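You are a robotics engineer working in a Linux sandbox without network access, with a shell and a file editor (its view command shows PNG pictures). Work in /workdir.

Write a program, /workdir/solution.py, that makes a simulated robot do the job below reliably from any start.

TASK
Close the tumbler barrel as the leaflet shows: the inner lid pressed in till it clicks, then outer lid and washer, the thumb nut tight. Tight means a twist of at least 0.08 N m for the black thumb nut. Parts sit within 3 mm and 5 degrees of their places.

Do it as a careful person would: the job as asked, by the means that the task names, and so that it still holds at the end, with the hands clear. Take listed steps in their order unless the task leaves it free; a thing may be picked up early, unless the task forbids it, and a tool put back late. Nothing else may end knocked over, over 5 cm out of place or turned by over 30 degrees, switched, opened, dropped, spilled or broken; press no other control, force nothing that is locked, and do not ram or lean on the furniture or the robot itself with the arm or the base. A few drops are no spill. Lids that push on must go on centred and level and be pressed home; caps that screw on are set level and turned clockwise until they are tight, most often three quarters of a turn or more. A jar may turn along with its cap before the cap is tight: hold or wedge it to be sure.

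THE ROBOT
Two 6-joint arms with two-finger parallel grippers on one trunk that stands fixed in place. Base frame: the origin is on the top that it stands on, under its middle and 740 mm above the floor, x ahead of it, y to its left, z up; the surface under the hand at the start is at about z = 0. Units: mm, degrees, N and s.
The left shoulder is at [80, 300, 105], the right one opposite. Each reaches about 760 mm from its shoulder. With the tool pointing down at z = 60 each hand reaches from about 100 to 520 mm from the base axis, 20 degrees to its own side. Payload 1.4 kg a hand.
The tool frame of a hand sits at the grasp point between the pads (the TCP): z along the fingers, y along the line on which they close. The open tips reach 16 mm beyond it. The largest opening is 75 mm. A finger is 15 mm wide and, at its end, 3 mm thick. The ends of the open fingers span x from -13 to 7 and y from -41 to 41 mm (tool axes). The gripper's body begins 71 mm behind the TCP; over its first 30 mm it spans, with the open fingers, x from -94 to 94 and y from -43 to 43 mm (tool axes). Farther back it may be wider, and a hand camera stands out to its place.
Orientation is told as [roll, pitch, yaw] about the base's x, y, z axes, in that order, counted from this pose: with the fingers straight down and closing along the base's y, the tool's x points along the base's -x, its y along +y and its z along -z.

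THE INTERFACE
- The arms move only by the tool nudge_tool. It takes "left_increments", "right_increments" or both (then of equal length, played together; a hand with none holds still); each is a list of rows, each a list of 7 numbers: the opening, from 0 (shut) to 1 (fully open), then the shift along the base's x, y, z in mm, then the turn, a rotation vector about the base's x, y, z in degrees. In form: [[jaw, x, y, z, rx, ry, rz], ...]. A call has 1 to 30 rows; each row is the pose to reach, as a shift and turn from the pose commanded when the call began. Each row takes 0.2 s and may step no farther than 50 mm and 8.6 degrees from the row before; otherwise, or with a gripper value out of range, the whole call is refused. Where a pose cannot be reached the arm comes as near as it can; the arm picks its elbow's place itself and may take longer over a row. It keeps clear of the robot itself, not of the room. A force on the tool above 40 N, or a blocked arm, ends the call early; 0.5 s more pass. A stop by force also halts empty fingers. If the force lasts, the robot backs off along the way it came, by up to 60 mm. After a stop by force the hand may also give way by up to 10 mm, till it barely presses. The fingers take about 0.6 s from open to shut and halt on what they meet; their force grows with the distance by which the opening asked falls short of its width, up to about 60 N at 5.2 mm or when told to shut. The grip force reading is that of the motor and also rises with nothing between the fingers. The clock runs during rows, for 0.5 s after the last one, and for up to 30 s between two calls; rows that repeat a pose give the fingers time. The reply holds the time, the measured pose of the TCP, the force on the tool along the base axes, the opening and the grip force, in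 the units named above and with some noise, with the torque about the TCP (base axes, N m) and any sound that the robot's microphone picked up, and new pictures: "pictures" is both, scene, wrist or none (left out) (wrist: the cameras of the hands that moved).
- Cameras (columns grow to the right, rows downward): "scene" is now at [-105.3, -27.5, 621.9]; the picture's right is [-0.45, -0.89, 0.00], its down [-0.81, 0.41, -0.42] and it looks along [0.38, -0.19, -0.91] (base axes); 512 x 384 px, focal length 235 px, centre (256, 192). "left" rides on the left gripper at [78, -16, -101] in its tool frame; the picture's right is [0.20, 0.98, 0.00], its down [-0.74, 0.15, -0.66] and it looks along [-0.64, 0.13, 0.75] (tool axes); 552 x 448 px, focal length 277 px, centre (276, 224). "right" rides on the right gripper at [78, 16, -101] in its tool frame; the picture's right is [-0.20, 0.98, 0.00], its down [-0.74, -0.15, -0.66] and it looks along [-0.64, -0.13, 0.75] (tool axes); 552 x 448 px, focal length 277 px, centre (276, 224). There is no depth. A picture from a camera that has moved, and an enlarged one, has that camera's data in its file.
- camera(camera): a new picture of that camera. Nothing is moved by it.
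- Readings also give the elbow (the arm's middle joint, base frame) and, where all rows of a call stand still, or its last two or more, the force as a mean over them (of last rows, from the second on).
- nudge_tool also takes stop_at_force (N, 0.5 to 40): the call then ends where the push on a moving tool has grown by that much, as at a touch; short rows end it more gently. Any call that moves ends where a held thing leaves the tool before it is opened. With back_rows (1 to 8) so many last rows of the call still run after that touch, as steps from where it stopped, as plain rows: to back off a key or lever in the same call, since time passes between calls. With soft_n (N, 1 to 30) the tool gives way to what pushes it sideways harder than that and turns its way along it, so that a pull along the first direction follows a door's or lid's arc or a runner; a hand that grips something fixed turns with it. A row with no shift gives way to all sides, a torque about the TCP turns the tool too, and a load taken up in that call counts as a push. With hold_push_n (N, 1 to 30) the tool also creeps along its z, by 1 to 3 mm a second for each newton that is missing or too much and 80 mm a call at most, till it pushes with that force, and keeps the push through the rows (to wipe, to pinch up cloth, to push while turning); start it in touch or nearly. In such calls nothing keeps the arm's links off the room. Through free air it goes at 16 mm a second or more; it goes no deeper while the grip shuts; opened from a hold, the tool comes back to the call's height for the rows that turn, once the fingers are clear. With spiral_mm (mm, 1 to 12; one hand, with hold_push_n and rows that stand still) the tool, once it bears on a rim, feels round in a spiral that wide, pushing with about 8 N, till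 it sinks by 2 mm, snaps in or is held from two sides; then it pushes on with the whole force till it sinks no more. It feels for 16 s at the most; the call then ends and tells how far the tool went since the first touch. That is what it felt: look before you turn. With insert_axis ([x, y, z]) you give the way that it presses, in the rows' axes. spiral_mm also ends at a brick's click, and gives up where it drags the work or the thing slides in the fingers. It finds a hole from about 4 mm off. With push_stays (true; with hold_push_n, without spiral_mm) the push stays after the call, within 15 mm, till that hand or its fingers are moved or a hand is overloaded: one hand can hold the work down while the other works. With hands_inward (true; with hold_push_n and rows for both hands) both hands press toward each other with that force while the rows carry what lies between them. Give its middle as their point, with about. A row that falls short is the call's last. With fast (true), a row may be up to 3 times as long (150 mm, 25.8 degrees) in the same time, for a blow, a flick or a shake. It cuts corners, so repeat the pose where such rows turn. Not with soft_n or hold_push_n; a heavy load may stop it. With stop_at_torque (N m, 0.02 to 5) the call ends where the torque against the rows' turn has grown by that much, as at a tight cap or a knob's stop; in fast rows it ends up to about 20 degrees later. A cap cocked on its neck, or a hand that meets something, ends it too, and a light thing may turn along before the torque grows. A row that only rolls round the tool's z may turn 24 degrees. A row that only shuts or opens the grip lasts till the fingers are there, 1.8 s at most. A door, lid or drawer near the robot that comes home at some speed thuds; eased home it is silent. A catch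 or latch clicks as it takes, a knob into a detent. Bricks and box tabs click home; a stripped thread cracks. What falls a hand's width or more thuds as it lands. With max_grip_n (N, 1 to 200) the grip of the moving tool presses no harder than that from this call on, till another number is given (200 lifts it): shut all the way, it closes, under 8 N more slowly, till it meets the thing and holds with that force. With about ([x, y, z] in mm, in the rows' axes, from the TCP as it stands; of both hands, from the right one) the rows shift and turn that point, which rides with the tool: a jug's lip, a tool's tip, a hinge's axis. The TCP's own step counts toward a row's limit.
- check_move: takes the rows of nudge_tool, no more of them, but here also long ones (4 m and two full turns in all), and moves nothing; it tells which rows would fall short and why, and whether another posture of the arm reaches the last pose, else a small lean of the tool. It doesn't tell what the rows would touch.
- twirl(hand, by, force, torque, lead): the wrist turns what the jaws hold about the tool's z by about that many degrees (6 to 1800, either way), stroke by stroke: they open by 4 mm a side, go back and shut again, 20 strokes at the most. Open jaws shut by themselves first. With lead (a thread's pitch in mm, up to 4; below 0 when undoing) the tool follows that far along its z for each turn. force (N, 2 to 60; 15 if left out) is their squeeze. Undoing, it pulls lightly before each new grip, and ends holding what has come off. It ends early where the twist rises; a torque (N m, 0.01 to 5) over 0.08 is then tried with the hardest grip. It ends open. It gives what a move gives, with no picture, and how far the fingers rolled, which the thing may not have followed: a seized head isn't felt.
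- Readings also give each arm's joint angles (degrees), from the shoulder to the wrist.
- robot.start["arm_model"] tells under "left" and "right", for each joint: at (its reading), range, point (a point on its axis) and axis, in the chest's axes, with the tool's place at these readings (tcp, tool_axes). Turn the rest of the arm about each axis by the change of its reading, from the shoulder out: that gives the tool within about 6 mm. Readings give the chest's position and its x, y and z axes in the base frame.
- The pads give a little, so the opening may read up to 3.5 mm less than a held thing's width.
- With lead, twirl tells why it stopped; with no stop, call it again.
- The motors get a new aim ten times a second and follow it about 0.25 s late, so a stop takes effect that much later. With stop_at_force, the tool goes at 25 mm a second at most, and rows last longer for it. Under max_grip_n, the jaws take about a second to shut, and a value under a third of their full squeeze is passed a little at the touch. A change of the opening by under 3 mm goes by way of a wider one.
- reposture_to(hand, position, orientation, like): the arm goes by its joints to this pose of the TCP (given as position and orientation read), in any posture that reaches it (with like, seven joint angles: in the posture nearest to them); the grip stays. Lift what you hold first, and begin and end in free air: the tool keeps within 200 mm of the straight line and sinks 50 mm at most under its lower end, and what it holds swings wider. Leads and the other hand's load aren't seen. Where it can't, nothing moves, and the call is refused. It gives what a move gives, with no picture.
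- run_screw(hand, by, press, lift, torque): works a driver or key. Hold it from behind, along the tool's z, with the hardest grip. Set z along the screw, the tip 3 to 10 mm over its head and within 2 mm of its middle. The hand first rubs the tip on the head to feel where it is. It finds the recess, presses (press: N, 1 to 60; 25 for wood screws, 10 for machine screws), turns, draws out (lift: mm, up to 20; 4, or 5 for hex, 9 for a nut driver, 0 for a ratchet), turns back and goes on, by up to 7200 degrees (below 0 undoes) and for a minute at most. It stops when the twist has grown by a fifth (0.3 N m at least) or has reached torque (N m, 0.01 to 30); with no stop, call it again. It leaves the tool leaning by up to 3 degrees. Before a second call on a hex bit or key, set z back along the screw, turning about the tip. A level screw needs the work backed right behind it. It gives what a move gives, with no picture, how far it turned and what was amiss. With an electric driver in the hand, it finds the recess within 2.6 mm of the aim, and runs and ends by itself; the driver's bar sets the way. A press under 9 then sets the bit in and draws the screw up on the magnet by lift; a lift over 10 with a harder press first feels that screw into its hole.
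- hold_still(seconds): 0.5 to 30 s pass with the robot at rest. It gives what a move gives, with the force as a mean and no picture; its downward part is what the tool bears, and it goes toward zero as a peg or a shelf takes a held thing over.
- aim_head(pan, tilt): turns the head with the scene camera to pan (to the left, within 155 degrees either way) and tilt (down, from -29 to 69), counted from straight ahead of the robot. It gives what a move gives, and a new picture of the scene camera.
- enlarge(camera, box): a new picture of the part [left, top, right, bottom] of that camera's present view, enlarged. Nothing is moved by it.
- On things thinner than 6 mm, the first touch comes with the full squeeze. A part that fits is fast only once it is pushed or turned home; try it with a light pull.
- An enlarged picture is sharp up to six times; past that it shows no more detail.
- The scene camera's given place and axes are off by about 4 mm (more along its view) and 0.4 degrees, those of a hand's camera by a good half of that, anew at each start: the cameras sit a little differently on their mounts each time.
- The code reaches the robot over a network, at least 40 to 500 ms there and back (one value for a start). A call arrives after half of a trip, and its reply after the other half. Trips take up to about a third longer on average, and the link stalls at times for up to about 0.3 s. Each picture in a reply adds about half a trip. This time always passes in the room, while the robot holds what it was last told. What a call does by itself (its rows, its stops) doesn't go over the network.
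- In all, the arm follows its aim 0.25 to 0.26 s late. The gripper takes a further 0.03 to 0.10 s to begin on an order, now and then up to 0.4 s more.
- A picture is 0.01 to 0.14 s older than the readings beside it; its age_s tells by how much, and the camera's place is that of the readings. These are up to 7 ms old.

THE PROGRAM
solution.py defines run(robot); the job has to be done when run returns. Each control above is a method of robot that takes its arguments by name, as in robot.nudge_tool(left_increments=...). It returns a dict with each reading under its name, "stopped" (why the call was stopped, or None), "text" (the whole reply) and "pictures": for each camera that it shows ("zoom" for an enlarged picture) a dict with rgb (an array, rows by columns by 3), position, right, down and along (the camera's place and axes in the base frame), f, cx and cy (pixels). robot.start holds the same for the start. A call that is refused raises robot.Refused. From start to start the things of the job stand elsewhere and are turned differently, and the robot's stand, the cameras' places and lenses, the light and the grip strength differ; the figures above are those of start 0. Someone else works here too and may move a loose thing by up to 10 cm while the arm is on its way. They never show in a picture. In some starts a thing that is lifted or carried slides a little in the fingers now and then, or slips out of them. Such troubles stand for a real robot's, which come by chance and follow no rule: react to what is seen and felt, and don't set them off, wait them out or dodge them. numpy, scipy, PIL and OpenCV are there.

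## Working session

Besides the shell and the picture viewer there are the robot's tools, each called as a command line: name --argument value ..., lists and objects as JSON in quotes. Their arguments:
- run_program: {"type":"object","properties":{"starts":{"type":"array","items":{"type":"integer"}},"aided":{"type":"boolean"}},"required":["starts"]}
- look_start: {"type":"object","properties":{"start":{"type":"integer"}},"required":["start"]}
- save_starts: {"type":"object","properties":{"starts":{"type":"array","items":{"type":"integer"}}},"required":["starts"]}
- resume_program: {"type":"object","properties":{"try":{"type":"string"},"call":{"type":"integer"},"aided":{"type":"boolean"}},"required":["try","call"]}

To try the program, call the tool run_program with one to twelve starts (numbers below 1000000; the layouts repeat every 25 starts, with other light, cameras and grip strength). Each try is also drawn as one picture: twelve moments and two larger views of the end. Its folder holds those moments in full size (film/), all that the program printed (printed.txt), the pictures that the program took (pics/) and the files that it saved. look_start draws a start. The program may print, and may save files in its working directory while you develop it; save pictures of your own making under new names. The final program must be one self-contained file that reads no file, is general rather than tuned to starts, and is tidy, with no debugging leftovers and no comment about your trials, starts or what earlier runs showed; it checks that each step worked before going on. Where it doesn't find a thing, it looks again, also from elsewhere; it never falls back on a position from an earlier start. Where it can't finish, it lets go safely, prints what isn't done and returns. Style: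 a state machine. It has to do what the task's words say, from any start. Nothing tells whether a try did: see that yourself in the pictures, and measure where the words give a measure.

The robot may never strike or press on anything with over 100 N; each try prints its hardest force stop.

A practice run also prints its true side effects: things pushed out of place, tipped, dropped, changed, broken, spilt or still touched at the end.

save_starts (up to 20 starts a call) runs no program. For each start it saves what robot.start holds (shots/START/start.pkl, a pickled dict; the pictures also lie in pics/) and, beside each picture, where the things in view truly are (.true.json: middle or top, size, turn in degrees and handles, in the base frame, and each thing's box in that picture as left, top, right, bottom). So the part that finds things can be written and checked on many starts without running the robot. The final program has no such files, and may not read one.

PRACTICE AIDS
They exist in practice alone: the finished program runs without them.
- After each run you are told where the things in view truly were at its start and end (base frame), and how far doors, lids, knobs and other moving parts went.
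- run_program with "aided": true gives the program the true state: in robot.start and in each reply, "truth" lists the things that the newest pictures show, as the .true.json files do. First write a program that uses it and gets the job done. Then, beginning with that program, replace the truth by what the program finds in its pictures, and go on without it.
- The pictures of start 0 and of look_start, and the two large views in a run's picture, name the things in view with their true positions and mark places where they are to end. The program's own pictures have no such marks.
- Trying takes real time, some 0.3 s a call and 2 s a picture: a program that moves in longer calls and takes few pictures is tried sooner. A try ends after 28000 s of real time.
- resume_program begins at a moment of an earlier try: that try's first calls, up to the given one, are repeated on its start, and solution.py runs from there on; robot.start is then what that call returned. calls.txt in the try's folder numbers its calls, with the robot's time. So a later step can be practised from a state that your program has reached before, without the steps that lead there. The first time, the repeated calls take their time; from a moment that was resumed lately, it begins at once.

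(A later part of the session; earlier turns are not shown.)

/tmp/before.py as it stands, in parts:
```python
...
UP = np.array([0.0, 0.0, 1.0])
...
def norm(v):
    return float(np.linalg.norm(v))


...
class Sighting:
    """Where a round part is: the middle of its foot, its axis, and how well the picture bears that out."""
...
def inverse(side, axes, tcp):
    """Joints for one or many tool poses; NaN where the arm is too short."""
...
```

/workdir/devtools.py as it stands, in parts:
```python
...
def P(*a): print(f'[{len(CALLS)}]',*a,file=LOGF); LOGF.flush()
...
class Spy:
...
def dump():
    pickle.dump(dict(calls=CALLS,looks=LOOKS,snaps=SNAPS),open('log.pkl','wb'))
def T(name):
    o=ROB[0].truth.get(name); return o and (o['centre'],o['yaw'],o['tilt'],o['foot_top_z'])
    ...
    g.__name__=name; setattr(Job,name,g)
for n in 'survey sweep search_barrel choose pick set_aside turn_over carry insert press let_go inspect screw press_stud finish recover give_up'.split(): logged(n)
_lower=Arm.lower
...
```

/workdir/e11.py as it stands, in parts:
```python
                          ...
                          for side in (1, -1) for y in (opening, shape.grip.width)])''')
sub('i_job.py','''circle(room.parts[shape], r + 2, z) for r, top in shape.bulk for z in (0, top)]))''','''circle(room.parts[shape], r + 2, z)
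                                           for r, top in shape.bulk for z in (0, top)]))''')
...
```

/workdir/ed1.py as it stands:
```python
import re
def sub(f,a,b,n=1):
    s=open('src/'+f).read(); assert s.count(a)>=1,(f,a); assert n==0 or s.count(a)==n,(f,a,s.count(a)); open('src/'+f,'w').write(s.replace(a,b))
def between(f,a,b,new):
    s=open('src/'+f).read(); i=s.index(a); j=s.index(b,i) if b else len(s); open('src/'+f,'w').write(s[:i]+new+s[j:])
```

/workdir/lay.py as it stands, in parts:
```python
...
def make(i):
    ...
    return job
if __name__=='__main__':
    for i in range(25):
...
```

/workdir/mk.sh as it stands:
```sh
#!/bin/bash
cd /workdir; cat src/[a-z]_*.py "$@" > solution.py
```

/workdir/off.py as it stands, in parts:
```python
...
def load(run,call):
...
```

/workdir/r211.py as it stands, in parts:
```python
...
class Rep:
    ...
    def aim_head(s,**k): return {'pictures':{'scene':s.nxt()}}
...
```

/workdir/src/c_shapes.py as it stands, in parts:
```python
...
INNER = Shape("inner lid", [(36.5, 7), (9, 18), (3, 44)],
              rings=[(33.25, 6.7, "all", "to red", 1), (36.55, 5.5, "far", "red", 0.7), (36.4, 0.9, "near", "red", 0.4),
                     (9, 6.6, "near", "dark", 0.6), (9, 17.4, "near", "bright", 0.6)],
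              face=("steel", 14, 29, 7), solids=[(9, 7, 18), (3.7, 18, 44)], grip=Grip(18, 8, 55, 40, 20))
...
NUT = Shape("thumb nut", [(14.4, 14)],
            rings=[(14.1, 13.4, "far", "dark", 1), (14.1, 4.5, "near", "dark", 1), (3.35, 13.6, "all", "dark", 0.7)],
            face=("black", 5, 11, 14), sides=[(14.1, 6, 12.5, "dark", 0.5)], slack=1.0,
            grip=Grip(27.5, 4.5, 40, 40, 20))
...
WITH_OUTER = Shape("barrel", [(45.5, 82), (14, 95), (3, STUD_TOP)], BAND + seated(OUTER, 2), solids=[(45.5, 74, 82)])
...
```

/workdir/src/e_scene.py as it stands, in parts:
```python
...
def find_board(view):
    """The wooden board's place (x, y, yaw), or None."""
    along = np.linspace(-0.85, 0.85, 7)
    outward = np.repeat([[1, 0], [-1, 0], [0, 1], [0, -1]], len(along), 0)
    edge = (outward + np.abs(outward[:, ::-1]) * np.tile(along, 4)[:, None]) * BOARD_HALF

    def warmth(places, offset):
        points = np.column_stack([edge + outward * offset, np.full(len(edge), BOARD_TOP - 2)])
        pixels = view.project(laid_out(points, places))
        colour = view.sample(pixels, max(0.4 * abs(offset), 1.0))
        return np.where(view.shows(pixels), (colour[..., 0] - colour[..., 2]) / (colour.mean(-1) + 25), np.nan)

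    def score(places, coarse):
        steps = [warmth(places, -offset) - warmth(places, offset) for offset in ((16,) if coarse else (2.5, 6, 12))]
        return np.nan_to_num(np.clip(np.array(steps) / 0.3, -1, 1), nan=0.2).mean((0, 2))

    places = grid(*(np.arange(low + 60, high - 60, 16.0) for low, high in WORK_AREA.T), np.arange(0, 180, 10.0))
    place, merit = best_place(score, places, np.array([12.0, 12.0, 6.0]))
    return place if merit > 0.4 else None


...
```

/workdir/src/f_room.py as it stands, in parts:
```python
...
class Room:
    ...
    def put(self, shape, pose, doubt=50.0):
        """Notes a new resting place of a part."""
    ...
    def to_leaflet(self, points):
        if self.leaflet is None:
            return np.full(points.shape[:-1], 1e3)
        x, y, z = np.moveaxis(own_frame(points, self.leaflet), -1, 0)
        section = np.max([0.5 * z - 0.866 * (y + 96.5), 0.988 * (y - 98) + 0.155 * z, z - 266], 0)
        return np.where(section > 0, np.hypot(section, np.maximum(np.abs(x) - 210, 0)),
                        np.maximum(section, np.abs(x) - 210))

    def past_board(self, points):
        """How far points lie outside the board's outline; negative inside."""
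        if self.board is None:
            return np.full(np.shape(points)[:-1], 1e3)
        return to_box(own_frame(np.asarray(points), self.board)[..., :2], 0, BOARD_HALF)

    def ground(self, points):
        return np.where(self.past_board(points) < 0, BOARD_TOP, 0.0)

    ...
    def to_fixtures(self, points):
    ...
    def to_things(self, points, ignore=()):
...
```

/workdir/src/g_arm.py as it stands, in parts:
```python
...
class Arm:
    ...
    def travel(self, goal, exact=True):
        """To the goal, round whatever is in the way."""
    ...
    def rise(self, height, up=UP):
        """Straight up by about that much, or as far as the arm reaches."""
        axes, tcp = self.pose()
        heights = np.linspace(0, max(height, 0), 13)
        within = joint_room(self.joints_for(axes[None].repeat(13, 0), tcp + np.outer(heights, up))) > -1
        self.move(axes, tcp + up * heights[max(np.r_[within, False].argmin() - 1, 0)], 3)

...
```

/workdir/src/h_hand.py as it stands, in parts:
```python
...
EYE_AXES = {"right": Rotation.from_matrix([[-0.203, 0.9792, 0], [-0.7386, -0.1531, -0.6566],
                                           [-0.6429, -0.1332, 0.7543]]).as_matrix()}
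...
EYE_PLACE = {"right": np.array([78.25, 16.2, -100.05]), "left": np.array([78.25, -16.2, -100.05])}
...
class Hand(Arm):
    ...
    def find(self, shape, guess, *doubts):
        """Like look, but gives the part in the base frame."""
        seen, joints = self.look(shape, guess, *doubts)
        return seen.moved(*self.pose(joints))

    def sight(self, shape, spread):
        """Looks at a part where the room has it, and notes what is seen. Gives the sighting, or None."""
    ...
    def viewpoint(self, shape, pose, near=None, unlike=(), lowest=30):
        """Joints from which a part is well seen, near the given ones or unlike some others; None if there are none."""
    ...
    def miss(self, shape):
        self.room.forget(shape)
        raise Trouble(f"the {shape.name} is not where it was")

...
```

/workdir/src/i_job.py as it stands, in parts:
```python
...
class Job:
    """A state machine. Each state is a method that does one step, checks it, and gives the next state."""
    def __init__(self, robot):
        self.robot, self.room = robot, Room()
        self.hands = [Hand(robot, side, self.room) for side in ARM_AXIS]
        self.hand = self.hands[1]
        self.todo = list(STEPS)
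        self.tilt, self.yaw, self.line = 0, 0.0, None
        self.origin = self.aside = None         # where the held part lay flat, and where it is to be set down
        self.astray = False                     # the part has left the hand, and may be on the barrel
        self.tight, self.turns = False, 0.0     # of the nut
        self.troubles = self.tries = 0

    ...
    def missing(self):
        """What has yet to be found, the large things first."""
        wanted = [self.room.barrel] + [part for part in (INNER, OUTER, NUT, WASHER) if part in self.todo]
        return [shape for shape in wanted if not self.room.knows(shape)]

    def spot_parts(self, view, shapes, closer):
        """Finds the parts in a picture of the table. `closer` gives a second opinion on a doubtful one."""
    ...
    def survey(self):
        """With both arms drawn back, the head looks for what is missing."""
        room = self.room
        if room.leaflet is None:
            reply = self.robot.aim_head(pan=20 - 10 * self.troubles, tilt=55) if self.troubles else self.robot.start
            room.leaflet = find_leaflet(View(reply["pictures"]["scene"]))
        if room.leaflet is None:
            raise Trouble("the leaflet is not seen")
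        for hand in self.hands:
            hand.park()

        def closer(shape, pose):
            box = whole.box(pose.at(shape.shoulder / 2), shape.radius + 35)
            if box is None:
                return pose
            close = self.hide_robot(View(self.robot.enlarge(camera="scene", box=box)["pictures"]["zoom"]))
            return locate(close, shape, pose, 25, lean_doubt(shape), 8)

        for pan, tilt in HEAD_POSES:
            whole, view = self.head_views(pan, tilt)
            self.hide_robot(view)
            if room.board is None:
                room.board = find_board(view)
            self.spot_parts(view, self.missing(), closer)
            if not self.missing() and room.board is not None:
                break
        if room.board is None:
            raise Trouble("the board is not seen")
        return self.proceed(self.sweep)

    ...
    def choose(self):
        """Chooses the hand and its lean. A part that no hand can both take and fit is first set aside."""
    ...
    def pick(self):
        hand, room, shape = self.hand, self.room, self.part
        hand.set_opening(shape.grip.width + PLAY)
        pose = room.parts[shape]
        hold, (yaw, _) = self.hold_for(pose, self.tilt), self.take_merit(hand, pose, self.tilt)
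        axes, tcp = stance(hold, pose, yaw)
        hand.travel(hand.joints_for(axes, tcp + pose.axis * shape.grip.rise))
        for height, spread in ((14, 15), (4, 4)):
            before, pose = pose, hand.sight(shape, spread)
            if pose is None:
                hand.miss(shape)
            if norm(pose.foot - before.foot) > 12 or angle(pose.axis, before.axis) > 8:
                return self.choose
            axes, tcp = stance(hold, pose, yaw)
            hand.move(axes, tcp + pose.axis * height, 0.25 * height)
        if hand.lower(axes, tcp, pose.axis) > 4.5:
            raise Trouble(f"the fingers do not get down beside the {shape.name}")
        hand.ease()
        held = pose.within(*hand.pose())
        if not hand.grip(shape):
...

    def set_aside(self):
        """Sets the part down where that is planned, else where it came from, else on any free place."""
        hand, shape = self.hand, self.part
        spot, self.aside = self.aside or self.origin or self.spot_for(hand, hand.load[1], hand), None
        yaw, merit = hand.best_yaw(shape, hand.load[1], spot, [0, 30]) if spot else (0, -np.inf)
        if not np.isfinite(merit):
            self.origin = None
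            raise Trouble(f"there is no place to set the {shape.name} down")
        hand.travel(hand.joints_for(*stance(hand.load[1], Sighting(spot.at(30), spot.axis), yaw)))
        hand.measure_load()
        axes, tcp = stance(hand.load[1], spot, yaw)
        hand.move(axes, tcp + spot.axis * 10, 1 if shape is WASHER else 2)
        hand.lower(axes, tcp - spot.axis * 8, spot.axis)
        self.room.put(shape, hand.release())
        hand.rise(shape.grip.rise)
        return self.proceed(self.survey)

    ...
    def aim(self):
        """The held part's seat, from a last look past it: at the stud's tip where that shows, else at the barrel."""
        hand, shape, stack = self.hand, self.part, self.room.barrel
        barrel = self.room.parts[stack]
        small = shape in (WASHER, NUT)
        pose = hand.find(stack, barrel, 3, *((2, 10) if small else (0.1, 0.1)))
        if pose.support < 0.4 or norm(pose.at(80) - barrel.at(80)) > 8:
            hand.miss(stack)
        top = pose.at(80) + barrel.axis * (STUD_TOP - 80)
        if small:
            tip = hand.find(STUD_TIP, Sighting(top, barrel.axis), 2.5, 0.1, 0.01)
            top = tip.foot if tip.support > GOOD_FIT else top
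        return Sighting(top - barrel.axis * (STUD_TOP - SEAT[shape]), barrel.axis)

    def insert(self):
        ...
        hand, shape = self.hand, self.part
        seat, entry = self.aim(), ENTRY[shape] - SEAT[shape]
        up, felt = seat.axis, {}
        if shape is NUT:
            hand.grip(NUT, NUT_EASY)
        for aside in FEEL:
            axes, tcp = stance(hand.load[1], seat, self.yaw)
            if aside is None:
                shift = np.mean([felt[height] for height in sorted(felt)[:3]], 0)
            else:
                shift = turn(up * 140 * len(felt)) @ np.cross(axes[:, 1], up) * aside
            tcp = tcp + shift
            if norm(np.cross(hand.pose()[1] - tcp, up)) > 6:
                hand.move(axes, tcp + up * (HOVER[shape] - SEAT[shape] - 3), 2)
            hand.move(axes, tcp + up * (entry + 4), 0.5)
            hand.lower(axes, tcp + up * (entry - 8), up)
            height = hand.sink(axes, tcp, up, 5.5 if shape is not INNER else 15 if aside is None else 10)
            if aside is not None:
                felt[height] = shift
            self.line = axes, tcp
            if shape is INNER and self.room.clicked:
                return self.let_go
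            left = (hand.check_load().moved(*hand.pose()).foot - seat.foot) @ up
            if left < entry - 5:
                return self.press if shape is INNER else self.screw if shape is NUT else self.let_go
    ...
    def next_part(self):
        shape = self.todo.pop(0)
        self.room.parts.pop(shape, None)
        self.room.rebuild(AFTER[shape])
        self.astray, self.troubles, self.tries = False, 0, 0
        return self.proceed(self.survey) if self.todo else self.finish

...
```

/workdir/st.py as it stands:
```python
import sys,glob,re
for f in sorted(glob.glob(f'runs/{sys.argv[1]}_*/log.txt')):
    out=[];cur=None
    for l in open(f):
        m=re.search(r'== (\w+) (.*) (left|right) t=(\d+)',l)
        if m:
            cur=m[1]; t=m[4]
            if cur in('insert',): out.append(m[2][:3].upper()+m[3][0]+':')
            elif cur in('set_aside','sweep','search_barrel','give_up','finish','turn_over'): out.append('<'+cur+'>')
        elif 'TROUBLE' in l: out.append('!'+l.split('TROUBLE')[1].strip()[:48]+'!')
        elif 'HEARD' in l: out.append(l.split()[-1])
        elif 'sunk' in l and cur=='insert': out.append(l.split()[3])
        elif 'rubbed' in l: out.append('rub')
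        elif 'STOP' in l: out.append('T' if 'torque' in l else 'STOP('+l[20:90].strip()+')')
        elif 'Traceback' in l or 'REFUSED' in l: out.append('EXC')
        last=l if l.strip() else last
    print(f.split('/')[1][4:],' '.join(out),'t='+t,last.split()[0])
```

```bash
cd /workdir && cp -r src src_old7 && cat > e12.py <<'EOF'
from ed1 import sub
sub('e_scene.py','np.clip(np.array(steps) / 0.3, -1, 1)','np.clip(np.array(steps) / 0.15, -1, 1)')
sub('e_scene.py','return place if merit > 0.4 else None','return place if merit > 0.43 else None')
sub('i_job.py','''            self.spot_parts(view, self.missing(), closer)
            if not self.missing() and room.board is not None:
                break
''','''            if room.board is not None:
                self.spot_parts(view, self.missing(), closer)
            if not self.missing():
                break
''')
sub('i_job.py','''        self.astray = False                     # the part has left the hand, and may be on the barrel
''','''        self.astray = False                     # the part has left the hand, and may be on the barrel
        self.screened = False                   # the part is seen from aside, but not from where it is taken
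''')
sub('i_job.py','''        pose = room.parts[shape]
        hold, (yaw, _) =''','''        pose, screened, self.screened = room.parts[shape], self.screened, False
        hold, (yaw, _) =''')
sub('i_job.py','''            before, pose = pose, hand.sight(shape, spread)
            if pose is None:
                hand.miss(shape)
''','''            before, pose = pose, hand.sight(shape, spread) or (pose if screened else None)
            if pose is None:
                return self.look_again
''')
sub('i_job.py','''    def set_aside(self):
''','''    def look_again(self):
        """A part that is not seen from where it is taken is either gone, or hidden from there by its neighbour."""
        hand, shape = self.hand, self.part
        hand.rise(25)
        joints = hand.viewpoint(shape, self.room.parts[shape], near=hand.joints)
        if joints is not None:
            hand.travel(joints)
        if joints is None or hand.sight(shape, 15) is None:
            hand.miss(shape)
        self.screened = True
        return self.choose

    def set_aside(self):
''')
sub('i_job.py','''        pose = hand.find(stack, barrel, 3, *((2, 10) if small else (0.1, 0.1)))
        if pose.support < 0.4 or''','''        pose = None if small else hand.find(stack, barrel, 3, 0.1, 0.1)
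        if pose is None or pose.support < 0.4:
            pose = hand.find(stack, barrel, 3, 2, 10)
        if pose.support < 0.4 or''')
sub('i_job.py','''                shift = np.mean([felt[height] for height in sorted(felt)[:3]], 0)
''','''                shift = np.average(list(felt.values()), 0, [np.exp((min(felt) - height) / 0.4) for height in felt])
''')
sub('i_job.py','''5.5 if shape is not INNER else 15 if aside is None else 10)''','''(10 if shape is INNER else 5.5) + 5 * (aside is None))''')
EOF
python3 e12.py && cat > t41.py <<'EOF'
# can displaced parts be taken?
from lay import *
from multiprocessing import Pool
def one(i):
    rng=np.random.default_rng(i); job=make(i); room=job.room; out=[]; n=0
    while job.todo:
        sh=job.part
        if sh in room.parts:
            home=room.parts[sh]; got=0
            for _ in range(40):
                a=rng.uniform(0,2*np.pi); p=home.foot+rng.uniform(60,100)*np.array([np.cos(a),np.sin(a),0]); p[2]=room.ground(p)
                if abs(room.past_board(p))<0.6*sh.radius+7: continue
                near=min(room.to_things(p+UP*5,(sh,)),room.to_things(p+UP*5,(sh,)))-sh.radius
                if near<6 or near>45 or p[0]<-20: continue
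                room.put(sh,Sighting(p)); job.tries=0; job.room.misses.clear(); n+=1; got+=1
                try: job.choose(); ok=True
                except Trouble as e: ok=False
                if not ok:
                    d={s.name:round(norm((q.foot-p)[:2])) for s,q in room.parts.items() if s is not sh and norm((q.foot-p)[:2])<130}
                    out.append(f'{i} {sh.name} {p.round()} gap {near:.0f} leaflet {room.to_leaflet(p+UP*5):.0f} fix {room.to_fixtures(p+UP*5):.0f} {d}')
                if got>=3: break
            room.put(sh,home)
        job.next_part()
    return n,out
if __name__=='__main__':
    cv2.setNumThreads(1); N=0
    with Pool(2) as p:
        for n,o in p.imap(one,range(25)):
            N+=n
            for l in o: print(l)
    print(N)
EOF
export OMP_NUM_THREADS=1; time python3 t41.py
```

```text
1 washer [82. 29.  0.] gap 32 leaflet 226 fix 42 {'thumb nut': 103}
4 washer [ 33. -66.   0.] gap 18 leaflet 270 fix 28 {}
4 washer [ 53. -46.   0.] gap 15 leaflet 252 fix 25 {}
4 washer [77. 24.  0.] gap 26 leaflet 230 fix 36 {}
5 washer [ 130. -278.    0.] gap 18 leaflet 256 fix 28 {}
7 washer [ 143. -319.    0.] gap 30 leaflet 265 fix 40 {}
12 washer [ 126. -313.    0.] gap 13 leaflet 265 fix 23 {}
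12 washer [ 122. -303.    0.] gap 7 leaflet 262 fix 17 {}
13 washer [ 137. -283.    0.] gap 24 leaflet 244 fix 34 {}
16 washer [ 43. -57.   0.] gap 16 leaflet 250 fix 26 {}
16 washer [ 66. -21.   0.] gap 14 leaflet 228 fix 24 {}
17 washer [49. 41.  0.] gap 9 leaflet 263 fix 19 {}
17 washer [ 36. -69.   0.] gap 22 leaflet 286 fix 32 {}
18 washer [ 127. -324.    0.] gap 16 leaflet 283 fix 26 {}
20 washer [ 32. -56.   0.] gap 10 leaflet 274 fix 20 {}
23 washer [ 23. -60.   0.] gap 9 leaflet 237 fix 19 {}
23 washer [ 17. -63.   0.] gap 10 leaflet 242 fix 20 {}
250
real	0m31.967s
user	0m59.212s
sys	0m0.192s
```

```bash
cd /workdir && sed -i "s/choose pick set_aside/choose pick look_again set_aside/" devtools.py && ./mk.sh devtools.py && python3 -c "import solution"
```

```text
(no output)
```

run_program --starts '[201]' --aided true

```text
start 201: the program ran to its end; ended at 712 s after 379 calls; force stops 0; side effects: none; picture: runs/034_start201/film.png
truly, at the start (base frame, mm): tumbler barrel middle [220.0, 138.0, 40.0], turned -124.0 degrees; outer lid middle [232.0, -212.0, 17.0], turned -116.0 degrees; brass washer middle [114.0, -48.0, 18.0], turned 95.0 degrees; inner lid middle [205.0, 1.0, 31.0], turned 79.0 degrees; black thumb nut middle [63.0, 130.0, 7.0], turned -62.0 degrees; purple display cloth middle [386.0, -551.0, 16.0], its own corners [[361.0, -538.0, 1.0], [365.0, -649.0, 1.0], [334.0, -608.0, 3.0], [462.0, -519.0, 1.0]], 31% lying open; tumbler barrel leaflet middle [440.0, 52.0, 133.0], turned -95.0 degrees; lid board middle [173.0, -93.0, 9.0], turned -85.0 degrees; yellow dusting cloth middle [163.0, -612.0, 21.0], its own corners [[224.0, -591.0, 1.0], [181.0, -683.0, 1.0], [125.0, -636.0, 1.0], [163.0, -506.0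, 1.0]], 22% lying open
truly, at the end (base frame, mm): tumbler barrel middle [219.0, 138.0, 40.0], turned -124.0 degrees; outer lid middle [219.0, 137.0, 84.0], turned -35.0 degrees; inner lid middle [219.0, 138.0, 90.0], turned 93.0 degrees; black thumb nut middle [219.0, 138.0, 102.0], turned -60.0 degrees; purple display cloth middle [386.0, -551.0, 16.0], its own corners [[361.0, -538.0, 1.0], [365.0, -649.0, 1.0], [334.0, -608.0, 3.0], [462.0, -519.0, 1.0]], 31% lying open; tumbler barrel leaflet middle [440.0, 52.0, 133.0], turned -95.0 degrees; lid board middle [173.0, -93.0, 9.0], turned -85.0 degrees; yellow dusting cloth middle [163.0, -612.0, 21.0], its own corners [[224.0, -591.0, 1.0], [181.0, -683.0, 1.0], [125.0, -636.0, 1.0], [163.0, -506.0, 1.0]], 22% lying open
The barrel is closed.
```

```bash
cd /workdir; python3 st.py 034; grep -n "== \|TROUBLE" runs/034_start201/log.txt | sed -n '20,50p' | cut -c1-100; awk '/== choose NUT/{on=1} on{print; n++} n>22{exit}' runs/034_start201/log.txt | cut -c1-170
```

```text
start201 INNl: -1.4 snap OUTr: 0.3 WASl: 5.6 NUTl: 13.1 13.4 2.7 T T <finish> t=704 [377]
68:[144] == insert WASHER left t=263
74:[165] == let_go WASHER left t=287
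75:[169] == inspect WASHER left t=294
79:[171] == choose NUT left t=294
81:[171] == pick NUT left t=294
86:[182] == carry NUT left t=310
90:[187] == insert NUT left t=317
102:[235] == screw NUT left t=373
162:[374] == let_go NUT left t=702
163:[375] == inspect NUT left t=704
167:[377] == finish [] left t=704
[171] == choose NUT left t=294
[171] tilt 0 aside None err [-0.18 -0.09 -0.43  2.45 -0.8  -1.66 -1.36 -0.15  1.87 -2.12]
[171] == pick NUT left t=294
[174]  look 37 NUT foot [-1.24  1.14 60.58] off [-0.19 -1.24 -0.27] tilt 0.7 sup 0.81 seen 1.00 at [ 64.35 130.82   0.28]
[176]  look 38 NUT foot [-1.34 -1.28 35.  ] off [-0.6  -0.3   1.67] tilt 0.9 sup 0.80 seen 1.00 at [ 65.48 130.59  -1.  ]
[179] lowered, left -0.2 tcp [ 65.91 131.3   19.49] roll 31 F [-0.3 -1.1 -0.2] M [0.08 0.03 0.03] w 47.6
[182]  look 39 NUT foot [ 0.6   0.51 19.96] off [0.97 0.77 0.64] tilt 1.6 sup 0.86 seen 0.74 at [ 66.83 133.22  32.11]
[182] == carry NUT left t=310
[184]  look 40 NUT foot [ 0.41  0.47 20.07] off [-0.18  0.18  0.11] tilt 1.5 sup 0.86 seen 0.73 at [225.95 110.35 131.05]
[185]  look 41 WITH_OUTER foot [ 28.28  19.01 151.47] off [1.16 0.44 1.1 ] tilt 0.3 sup 0.85 seen 0.93 at [220.31 141.69  -0.75]
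[187]  look 42 NUT foot [ 0.43  0.49 20.02] off [ 0.02  0.19 -0.05] tilt 1.1 sup 0.84 seen 0.73 at [228.83 129.43 124.15]
[187] == insert NUT left t=317
[188]  look 43 WITH_OUTER foot [ 10.67   3.06 146.05] off [ 1.17 -0.25  0.48] tilt 0.4 sup 0.80 seen 0.87 at [220.35 141.45  -1.46]
[189]  look 44 STUD_TIP foot [15.17  3.59 33.09] off [1.6  0.36 0.05] tilt 0.0 sup 0.56 seen 1.00 at [220.88 142.71 111.58]
[199] lowered, left 4.3 tcp [222.13 141.8  128.88] roll 1 F [ 0.1 -2.   6. ] M [0.03 0.02 0.01] w 26.8
[200] sunk, left 13.1 tcp [221.97 141.87 128.73] roll 0 F [-1.5  1.6  4.7] M [-0.06 -0.05  0.02] w 26.8
[201]  look 45 NUT foot [ 0.65  0.37 19.71] off [ 0.22  0.06 -0.31] tilt 0.8 sup 0.85 seen 0.74 at [221.52 142.94 109.04]
[214] lowered, left 4.6 tcp [222.09 143.21 128.88] roll 0 F [ 2.  -1.9  6. ] M [-0.02  0.04 -0.03] w 26.8
[215] sunk, left 13.4 tcp [222.17 143.68 128.67] roll 0 F [ 0.1 -0.6  6.3] M [-0.06 -0.05  0.01] w 26.8
[216]  look 46 NUT foot [ 0.55  0.4  19.81] off [-0.1   0.15  0.1 ] tilt 0.8 sup 0.86 seen 0.74 at [221.68 144.72 108.88]
[231] lowered, left 0.2 tcp [221.45 140.18 124.57] roll 1 F [ 0.2 -1.   0.4] M [ 0.02  0.06 -0.01] w 26.8
[234] sunk, left 2.7 tcp [221.86 139.45 118.07] roll 1 F [ 1.1 -1.6  5.9] M [-0.01  0.05  0.01] w 26.6
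[235]  look 47 NUT foot [ 0.81 -0.06 19.16] off [ 0.26 -0.34 -0.65] tilt 2.0 sup 0.72 seen 0.72 at [220.8  140.66  98.96]
```

```bash
cd /workdir && sed -n '148,160p' runs/032_start201/calls.txt; cat x3.py; cat > mkx5.py <<'EOF'
from lay import *
J={}
for s in ('left','right'):
    p=json.load(open(f'runs/032_start201/pics/000_{s}.json'))
    A=Rotation.from_matrix(np.array([p['right'],p['down'],p['along']])).as_matrix(); axes=A.T@EYE_AXES[s]
    J[s]=inverse(s,axes,np.array(p['position'])-axes@EYE_PLACE[s]).round(2).tolist()
open('x5.py','w').write(f'''
def run(robot):
    robot=Spy(robot)
    try:
        st=dict(robot.hold_still(seconds=0.5)); robot.aim_head(pan=-5,tilt=62)
        st['pictures']={{c:robot.camera(camera=c)['pictures'][c] for c in ('scene','left','right')}}
        robot.start=st
        job=JOB[0]=Job(robot); job.todo=[NUT]; job.room.barrel=WITH_OUTER; job.room.heard='snap'
        for h in job.hands: h.first_joints=np.array({J}[h.side])
        def stop(j): raise SystemExit
        HOOKS['screw']=stop
        job.run(job.survey)
    except SystemExit: pass
    except Exception: P(traceback.format_exc()[-1200:]); print('EXC')
    dump()
''')
EOF
python3 mkx5.py; cat x5.py; ./mk.sh devtools.py x5.py; python3 -c "import solution"
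```

```text
148 271.1 s nudge_tool
149 271.4 s enlarge
150 271.9 s enlarge
151 274.3 s nudge_tool
152 278.1 s nudge_tool
153 278.4 s enlarge
154 281.0 s nudge_tool
155 284.6 s nudge_tool
156 288.0 s nudge_tool
157 289.3 s aim_head
158 289.7 s enlarge
159 290.2 s enlarge
160 290.6 s enlarge
def stop(j):
    if j.troubles>3: dump(); raise SystemExit
HOOKS['recover']=stop

def run(robot):
    robot=Spy(robot)
    try:
        st=dict(robot.hold_still(seconds=0.5)); robot.aim_head(pan=-5,tilt=62)
        st['pictures']={c:robot.camera(camera=c)['pictures'][c] for c in ('scene','left','right')}
        robot.start=st
        job=JOB[0]=Job(robot); job.todo=[NUT]; job.room.barrel=WITH_OUTER; job.room.heard='snap'
        for h in job.hands: h.first_joints=np.array({'left': [-0.44, 4.67, 99.51, 76.44, -0.47, 0.5], 'right': [0.34, 26.62, 73.03, 82.27, 0.28, -0.99]}[h.side])
        def stop(j): raise SystemExit
        HOOKS['screw']=stop
        job.run(job.survey)
    except SystemExit: pass
    except Exception: P(traceback.format_exc()[-1200:]); print('EXC')
    dump()
```

resume_program --try "032_start201" --call 156 --aided true

```text
start 201: the program ran to its end; ended at 384 s after 59 calls; force stops 0; side effects: barrel nut is still touched; picture: runs/035_start201/film.png
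truly, at the start (base frame, mm): tumbler barrel middle [220.0, 138.0, 40.0], turned -124.0 degrees; outer lid middle [232.0, -212.0, 17.0], turned -116.0 degrees; brass washer middle [114.0, -48.0, 18.0], turned 95.0 degrees; inner lid middle [205.0, 1.0, 31.0], turned 79.0 degrees; black thumb nut middle [63.0, 130.0, 7.0], turned -62.0 degrees; purple display cloth middle [386.0, -551.0, 16.0], its own corners [[361.0, -538.0, 1.0], [365.0, -649.0, 1.0], [334.0, -608.0, 3.0], [462.0, -519.0, 1.0]], 31% lying open; tumbler barrel leaflet middle [440.0, 52.0, 133.0], turned -95.0 degrees; lid board middle [173.0, -93.0, 9.0], turned -85.0 degrees; yellow dusting cloth middle [163.0, -612.0, 21.0], its own corners [[224.0, -591.0, 1.0], [181.0, -683.0, 1.0], [125.0, -636.0, 1.0], [163.0, -506.0, 1.0]], 22% lying open
truly, at the end (base frame, mm): tumbler barrel middle [220.0, 138.0, 40.0], turned -124.0 degrees; outer lid middle [220.0, 138.0, 84.0], turned -49.0 degrees; brass washer middle [219.0, 138.0, 94.0], turned 27.0 degrees; inner lid middle [220.0, 138.0, 90.0], turned 98.0 degrees; black thumb nut middle [220.0, 138.0, 108.0], turned 26.0 degrees; tumbler barrel leaflet middle [440.0, 52.0, 133.0], turned -95.0 degrees; lid board middle [173.0, -93.0, 9.0], turned -85.0 degrees; purple display cloth middle [386.0, -551.0, 16.0], its own corners [[361.0, -538.0, 1.0], [365.0, -649.0, 1.0], [334.0, -608.0, 3.0], [462.0, -519.0, 1.0]], 31% lying open; yellow dusting cloth middle [163.0, -612.0, 21.0], its own corners [[224.0, -591.0, 1.0], [181.0, -683.0, 1.0], [125.0, -636.0, 1.0], [163.0, -506.0, 1.0]], 22% lying open
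```

```bash
cd /workdir && cut -c1-170 runs/035_start201/log.txt; ./mk.sh && python3 -c "import solution" && awk 'length>120{print FNR}' solution.py; grep -c "truth\|pickle\|HOOKS" solution.py
```

```text
[5] == survey NUT right t=289
[10] {'barrel': [221.0, 139.0, 0.0], 'thumb nut': [162.0, 108.0, 0.0]} [172.  -93.1  94.5]
[10] == choose NUT right t=289
[14]  look 0 WITH_OUTER foot [-36.05  11.52 142.33] off [-6.8  -4.32 -1.49] tilt 1.7 sup 0.83 seen 1.00 at [224.44 131.85   1.99]
[16]  look 1 WITH_OUTER foot [ 12.   -10.43 135.55] off [-2.63 -0.73  1.98] tilt 0.6 sup 0.76 seen 1.00 at [222.91 141.31  -1.79]
[19]  look 2 WITH_OUTER foot [ -9.34   9.97 125.09] off [-0.84  1.1   0.81] tilt 0.4 sup 0.76 seen 0.96 at [221.45 138.36  -1.08]
[19] tilt 0 aside None err [-0.01 -0.84  0.42  2.01 -0.88 -1.44 -2.14 -0.8  -0.51 -0.48]
[19] == choose NUT left t=325
[19] tilt 0 aside None err [-0.01 -0.84  0.42  2.01 -0.88 -1.44 -2.14 -0.8  -0.51 -0.48]
[19] == pick NUT left t=325
[22]  look 3 NUT foot [ -6.3  -15.58  53.41] off [ -6.81 -15.15  -5.94] tilt 0.9 sup 0.16 seen 0.94 at [147.19 114.4    5.93]
[22] == look_again NUT left t=332
[25]  look 4 NUT foot [  6.62  23.63 103.82] off [ 0.27  0.73 -3.72] tilt 1.6 sup 0.68 seen 1.00 at [163.07 107.56   3.73]
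[25] == choose NUT left t=338
[25] tilt 0 aside None err [-0.   -0.72  0.38  1.89 -1.21 -1.57 -2.1  -0.09 -0.01 -1.38]
[25] == pick NUT left t=338
[28]  look 5 NUT foot [ 0.33  3.2  61.12] off [0.63 1.32 0.19] tilt 3.1 sup 0.21 seen 1.00 at [163.82 107.07   3.22]
[30]  look 6 NUT foot [ 4.14 -4.89 32.18] off [ 4.89 -3.98 -1.86] tilt 1.3 sup 0.08 seen 1.00 at [163.42 113.86   5.28]
[34] lowered, left -0.5 tcp [162.59 107.01  22.38] roll -62 F [ 1.7 -2.1  0.6] M [ 0.06  0.11 -0.08] w 47.0
[38]  look 7 NUT foot [-2.98  0.59 23.15] off [-3.28  1.19  4.19] tilt 3.7 sup 0.57 seen 0.74 at [160.55 104.63  33.39]
[38] == carry NUT left t=355
[40]  look 8 NUT foot [-2.53  0.27 22.63] off [ 0.45  0.24 -0.53] tilt 1.8 sup 0.85 seen 0.73 at [238.79 138.45 146.53]
[41]  look 9 WITH_OUTER foot [ 24.15  -5.09 168.39] off [ 1.66 -0.34  0.46] tilt 0.6 sup 0.91 seen 0.97 at [220.21 139.73  -0.57]
[43]  look 10 NUT foot [-2.29  0.43 22.4 ] off [ 0.24  0.15 -0.23] tilt 1.1 sup 0.87 seen 0.74 at [228.58 130.23 127.51]
[43] == insert NUT left t=366
[44]  look 11 WITH_OUTER foot [  7.28   1.41 150.92] off [ 0.23 -1.43  0.87] tilt 0.6 sup 0.87 seen 0.88 at [220.51 138.73  -0.84]
[45]  look 12 STUD_TIP foot [10.25  1.22 38.04] off [ 1.73 -0.4   0.03] tilt 0.0 sup 0.50 seen 1.00 at [220.37 140.07 112.08]
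[56] lowered, left 0.1 tcp [220.25 139.81 126.64] roll 1 F [ 1.7 -0.8  2.2] M [ 0.06  0.05 -0.07] w 26.4
[58] sunk, left 3.8 tcp [220.54 140.78 121.34] roll 0 F [ 0.3 -1.7  7.5] M [0.06 0.14 0.02] w 26.4
[59]  look 13 NUT foot [-2.05 -0.06 21.87] off [ 0.24 -0.33 -0.53] tilt 2.2 sup 0.72 seen 0.75 at [221.39 139.78  99.42]
[59] == screw NUT left t=383
0
```

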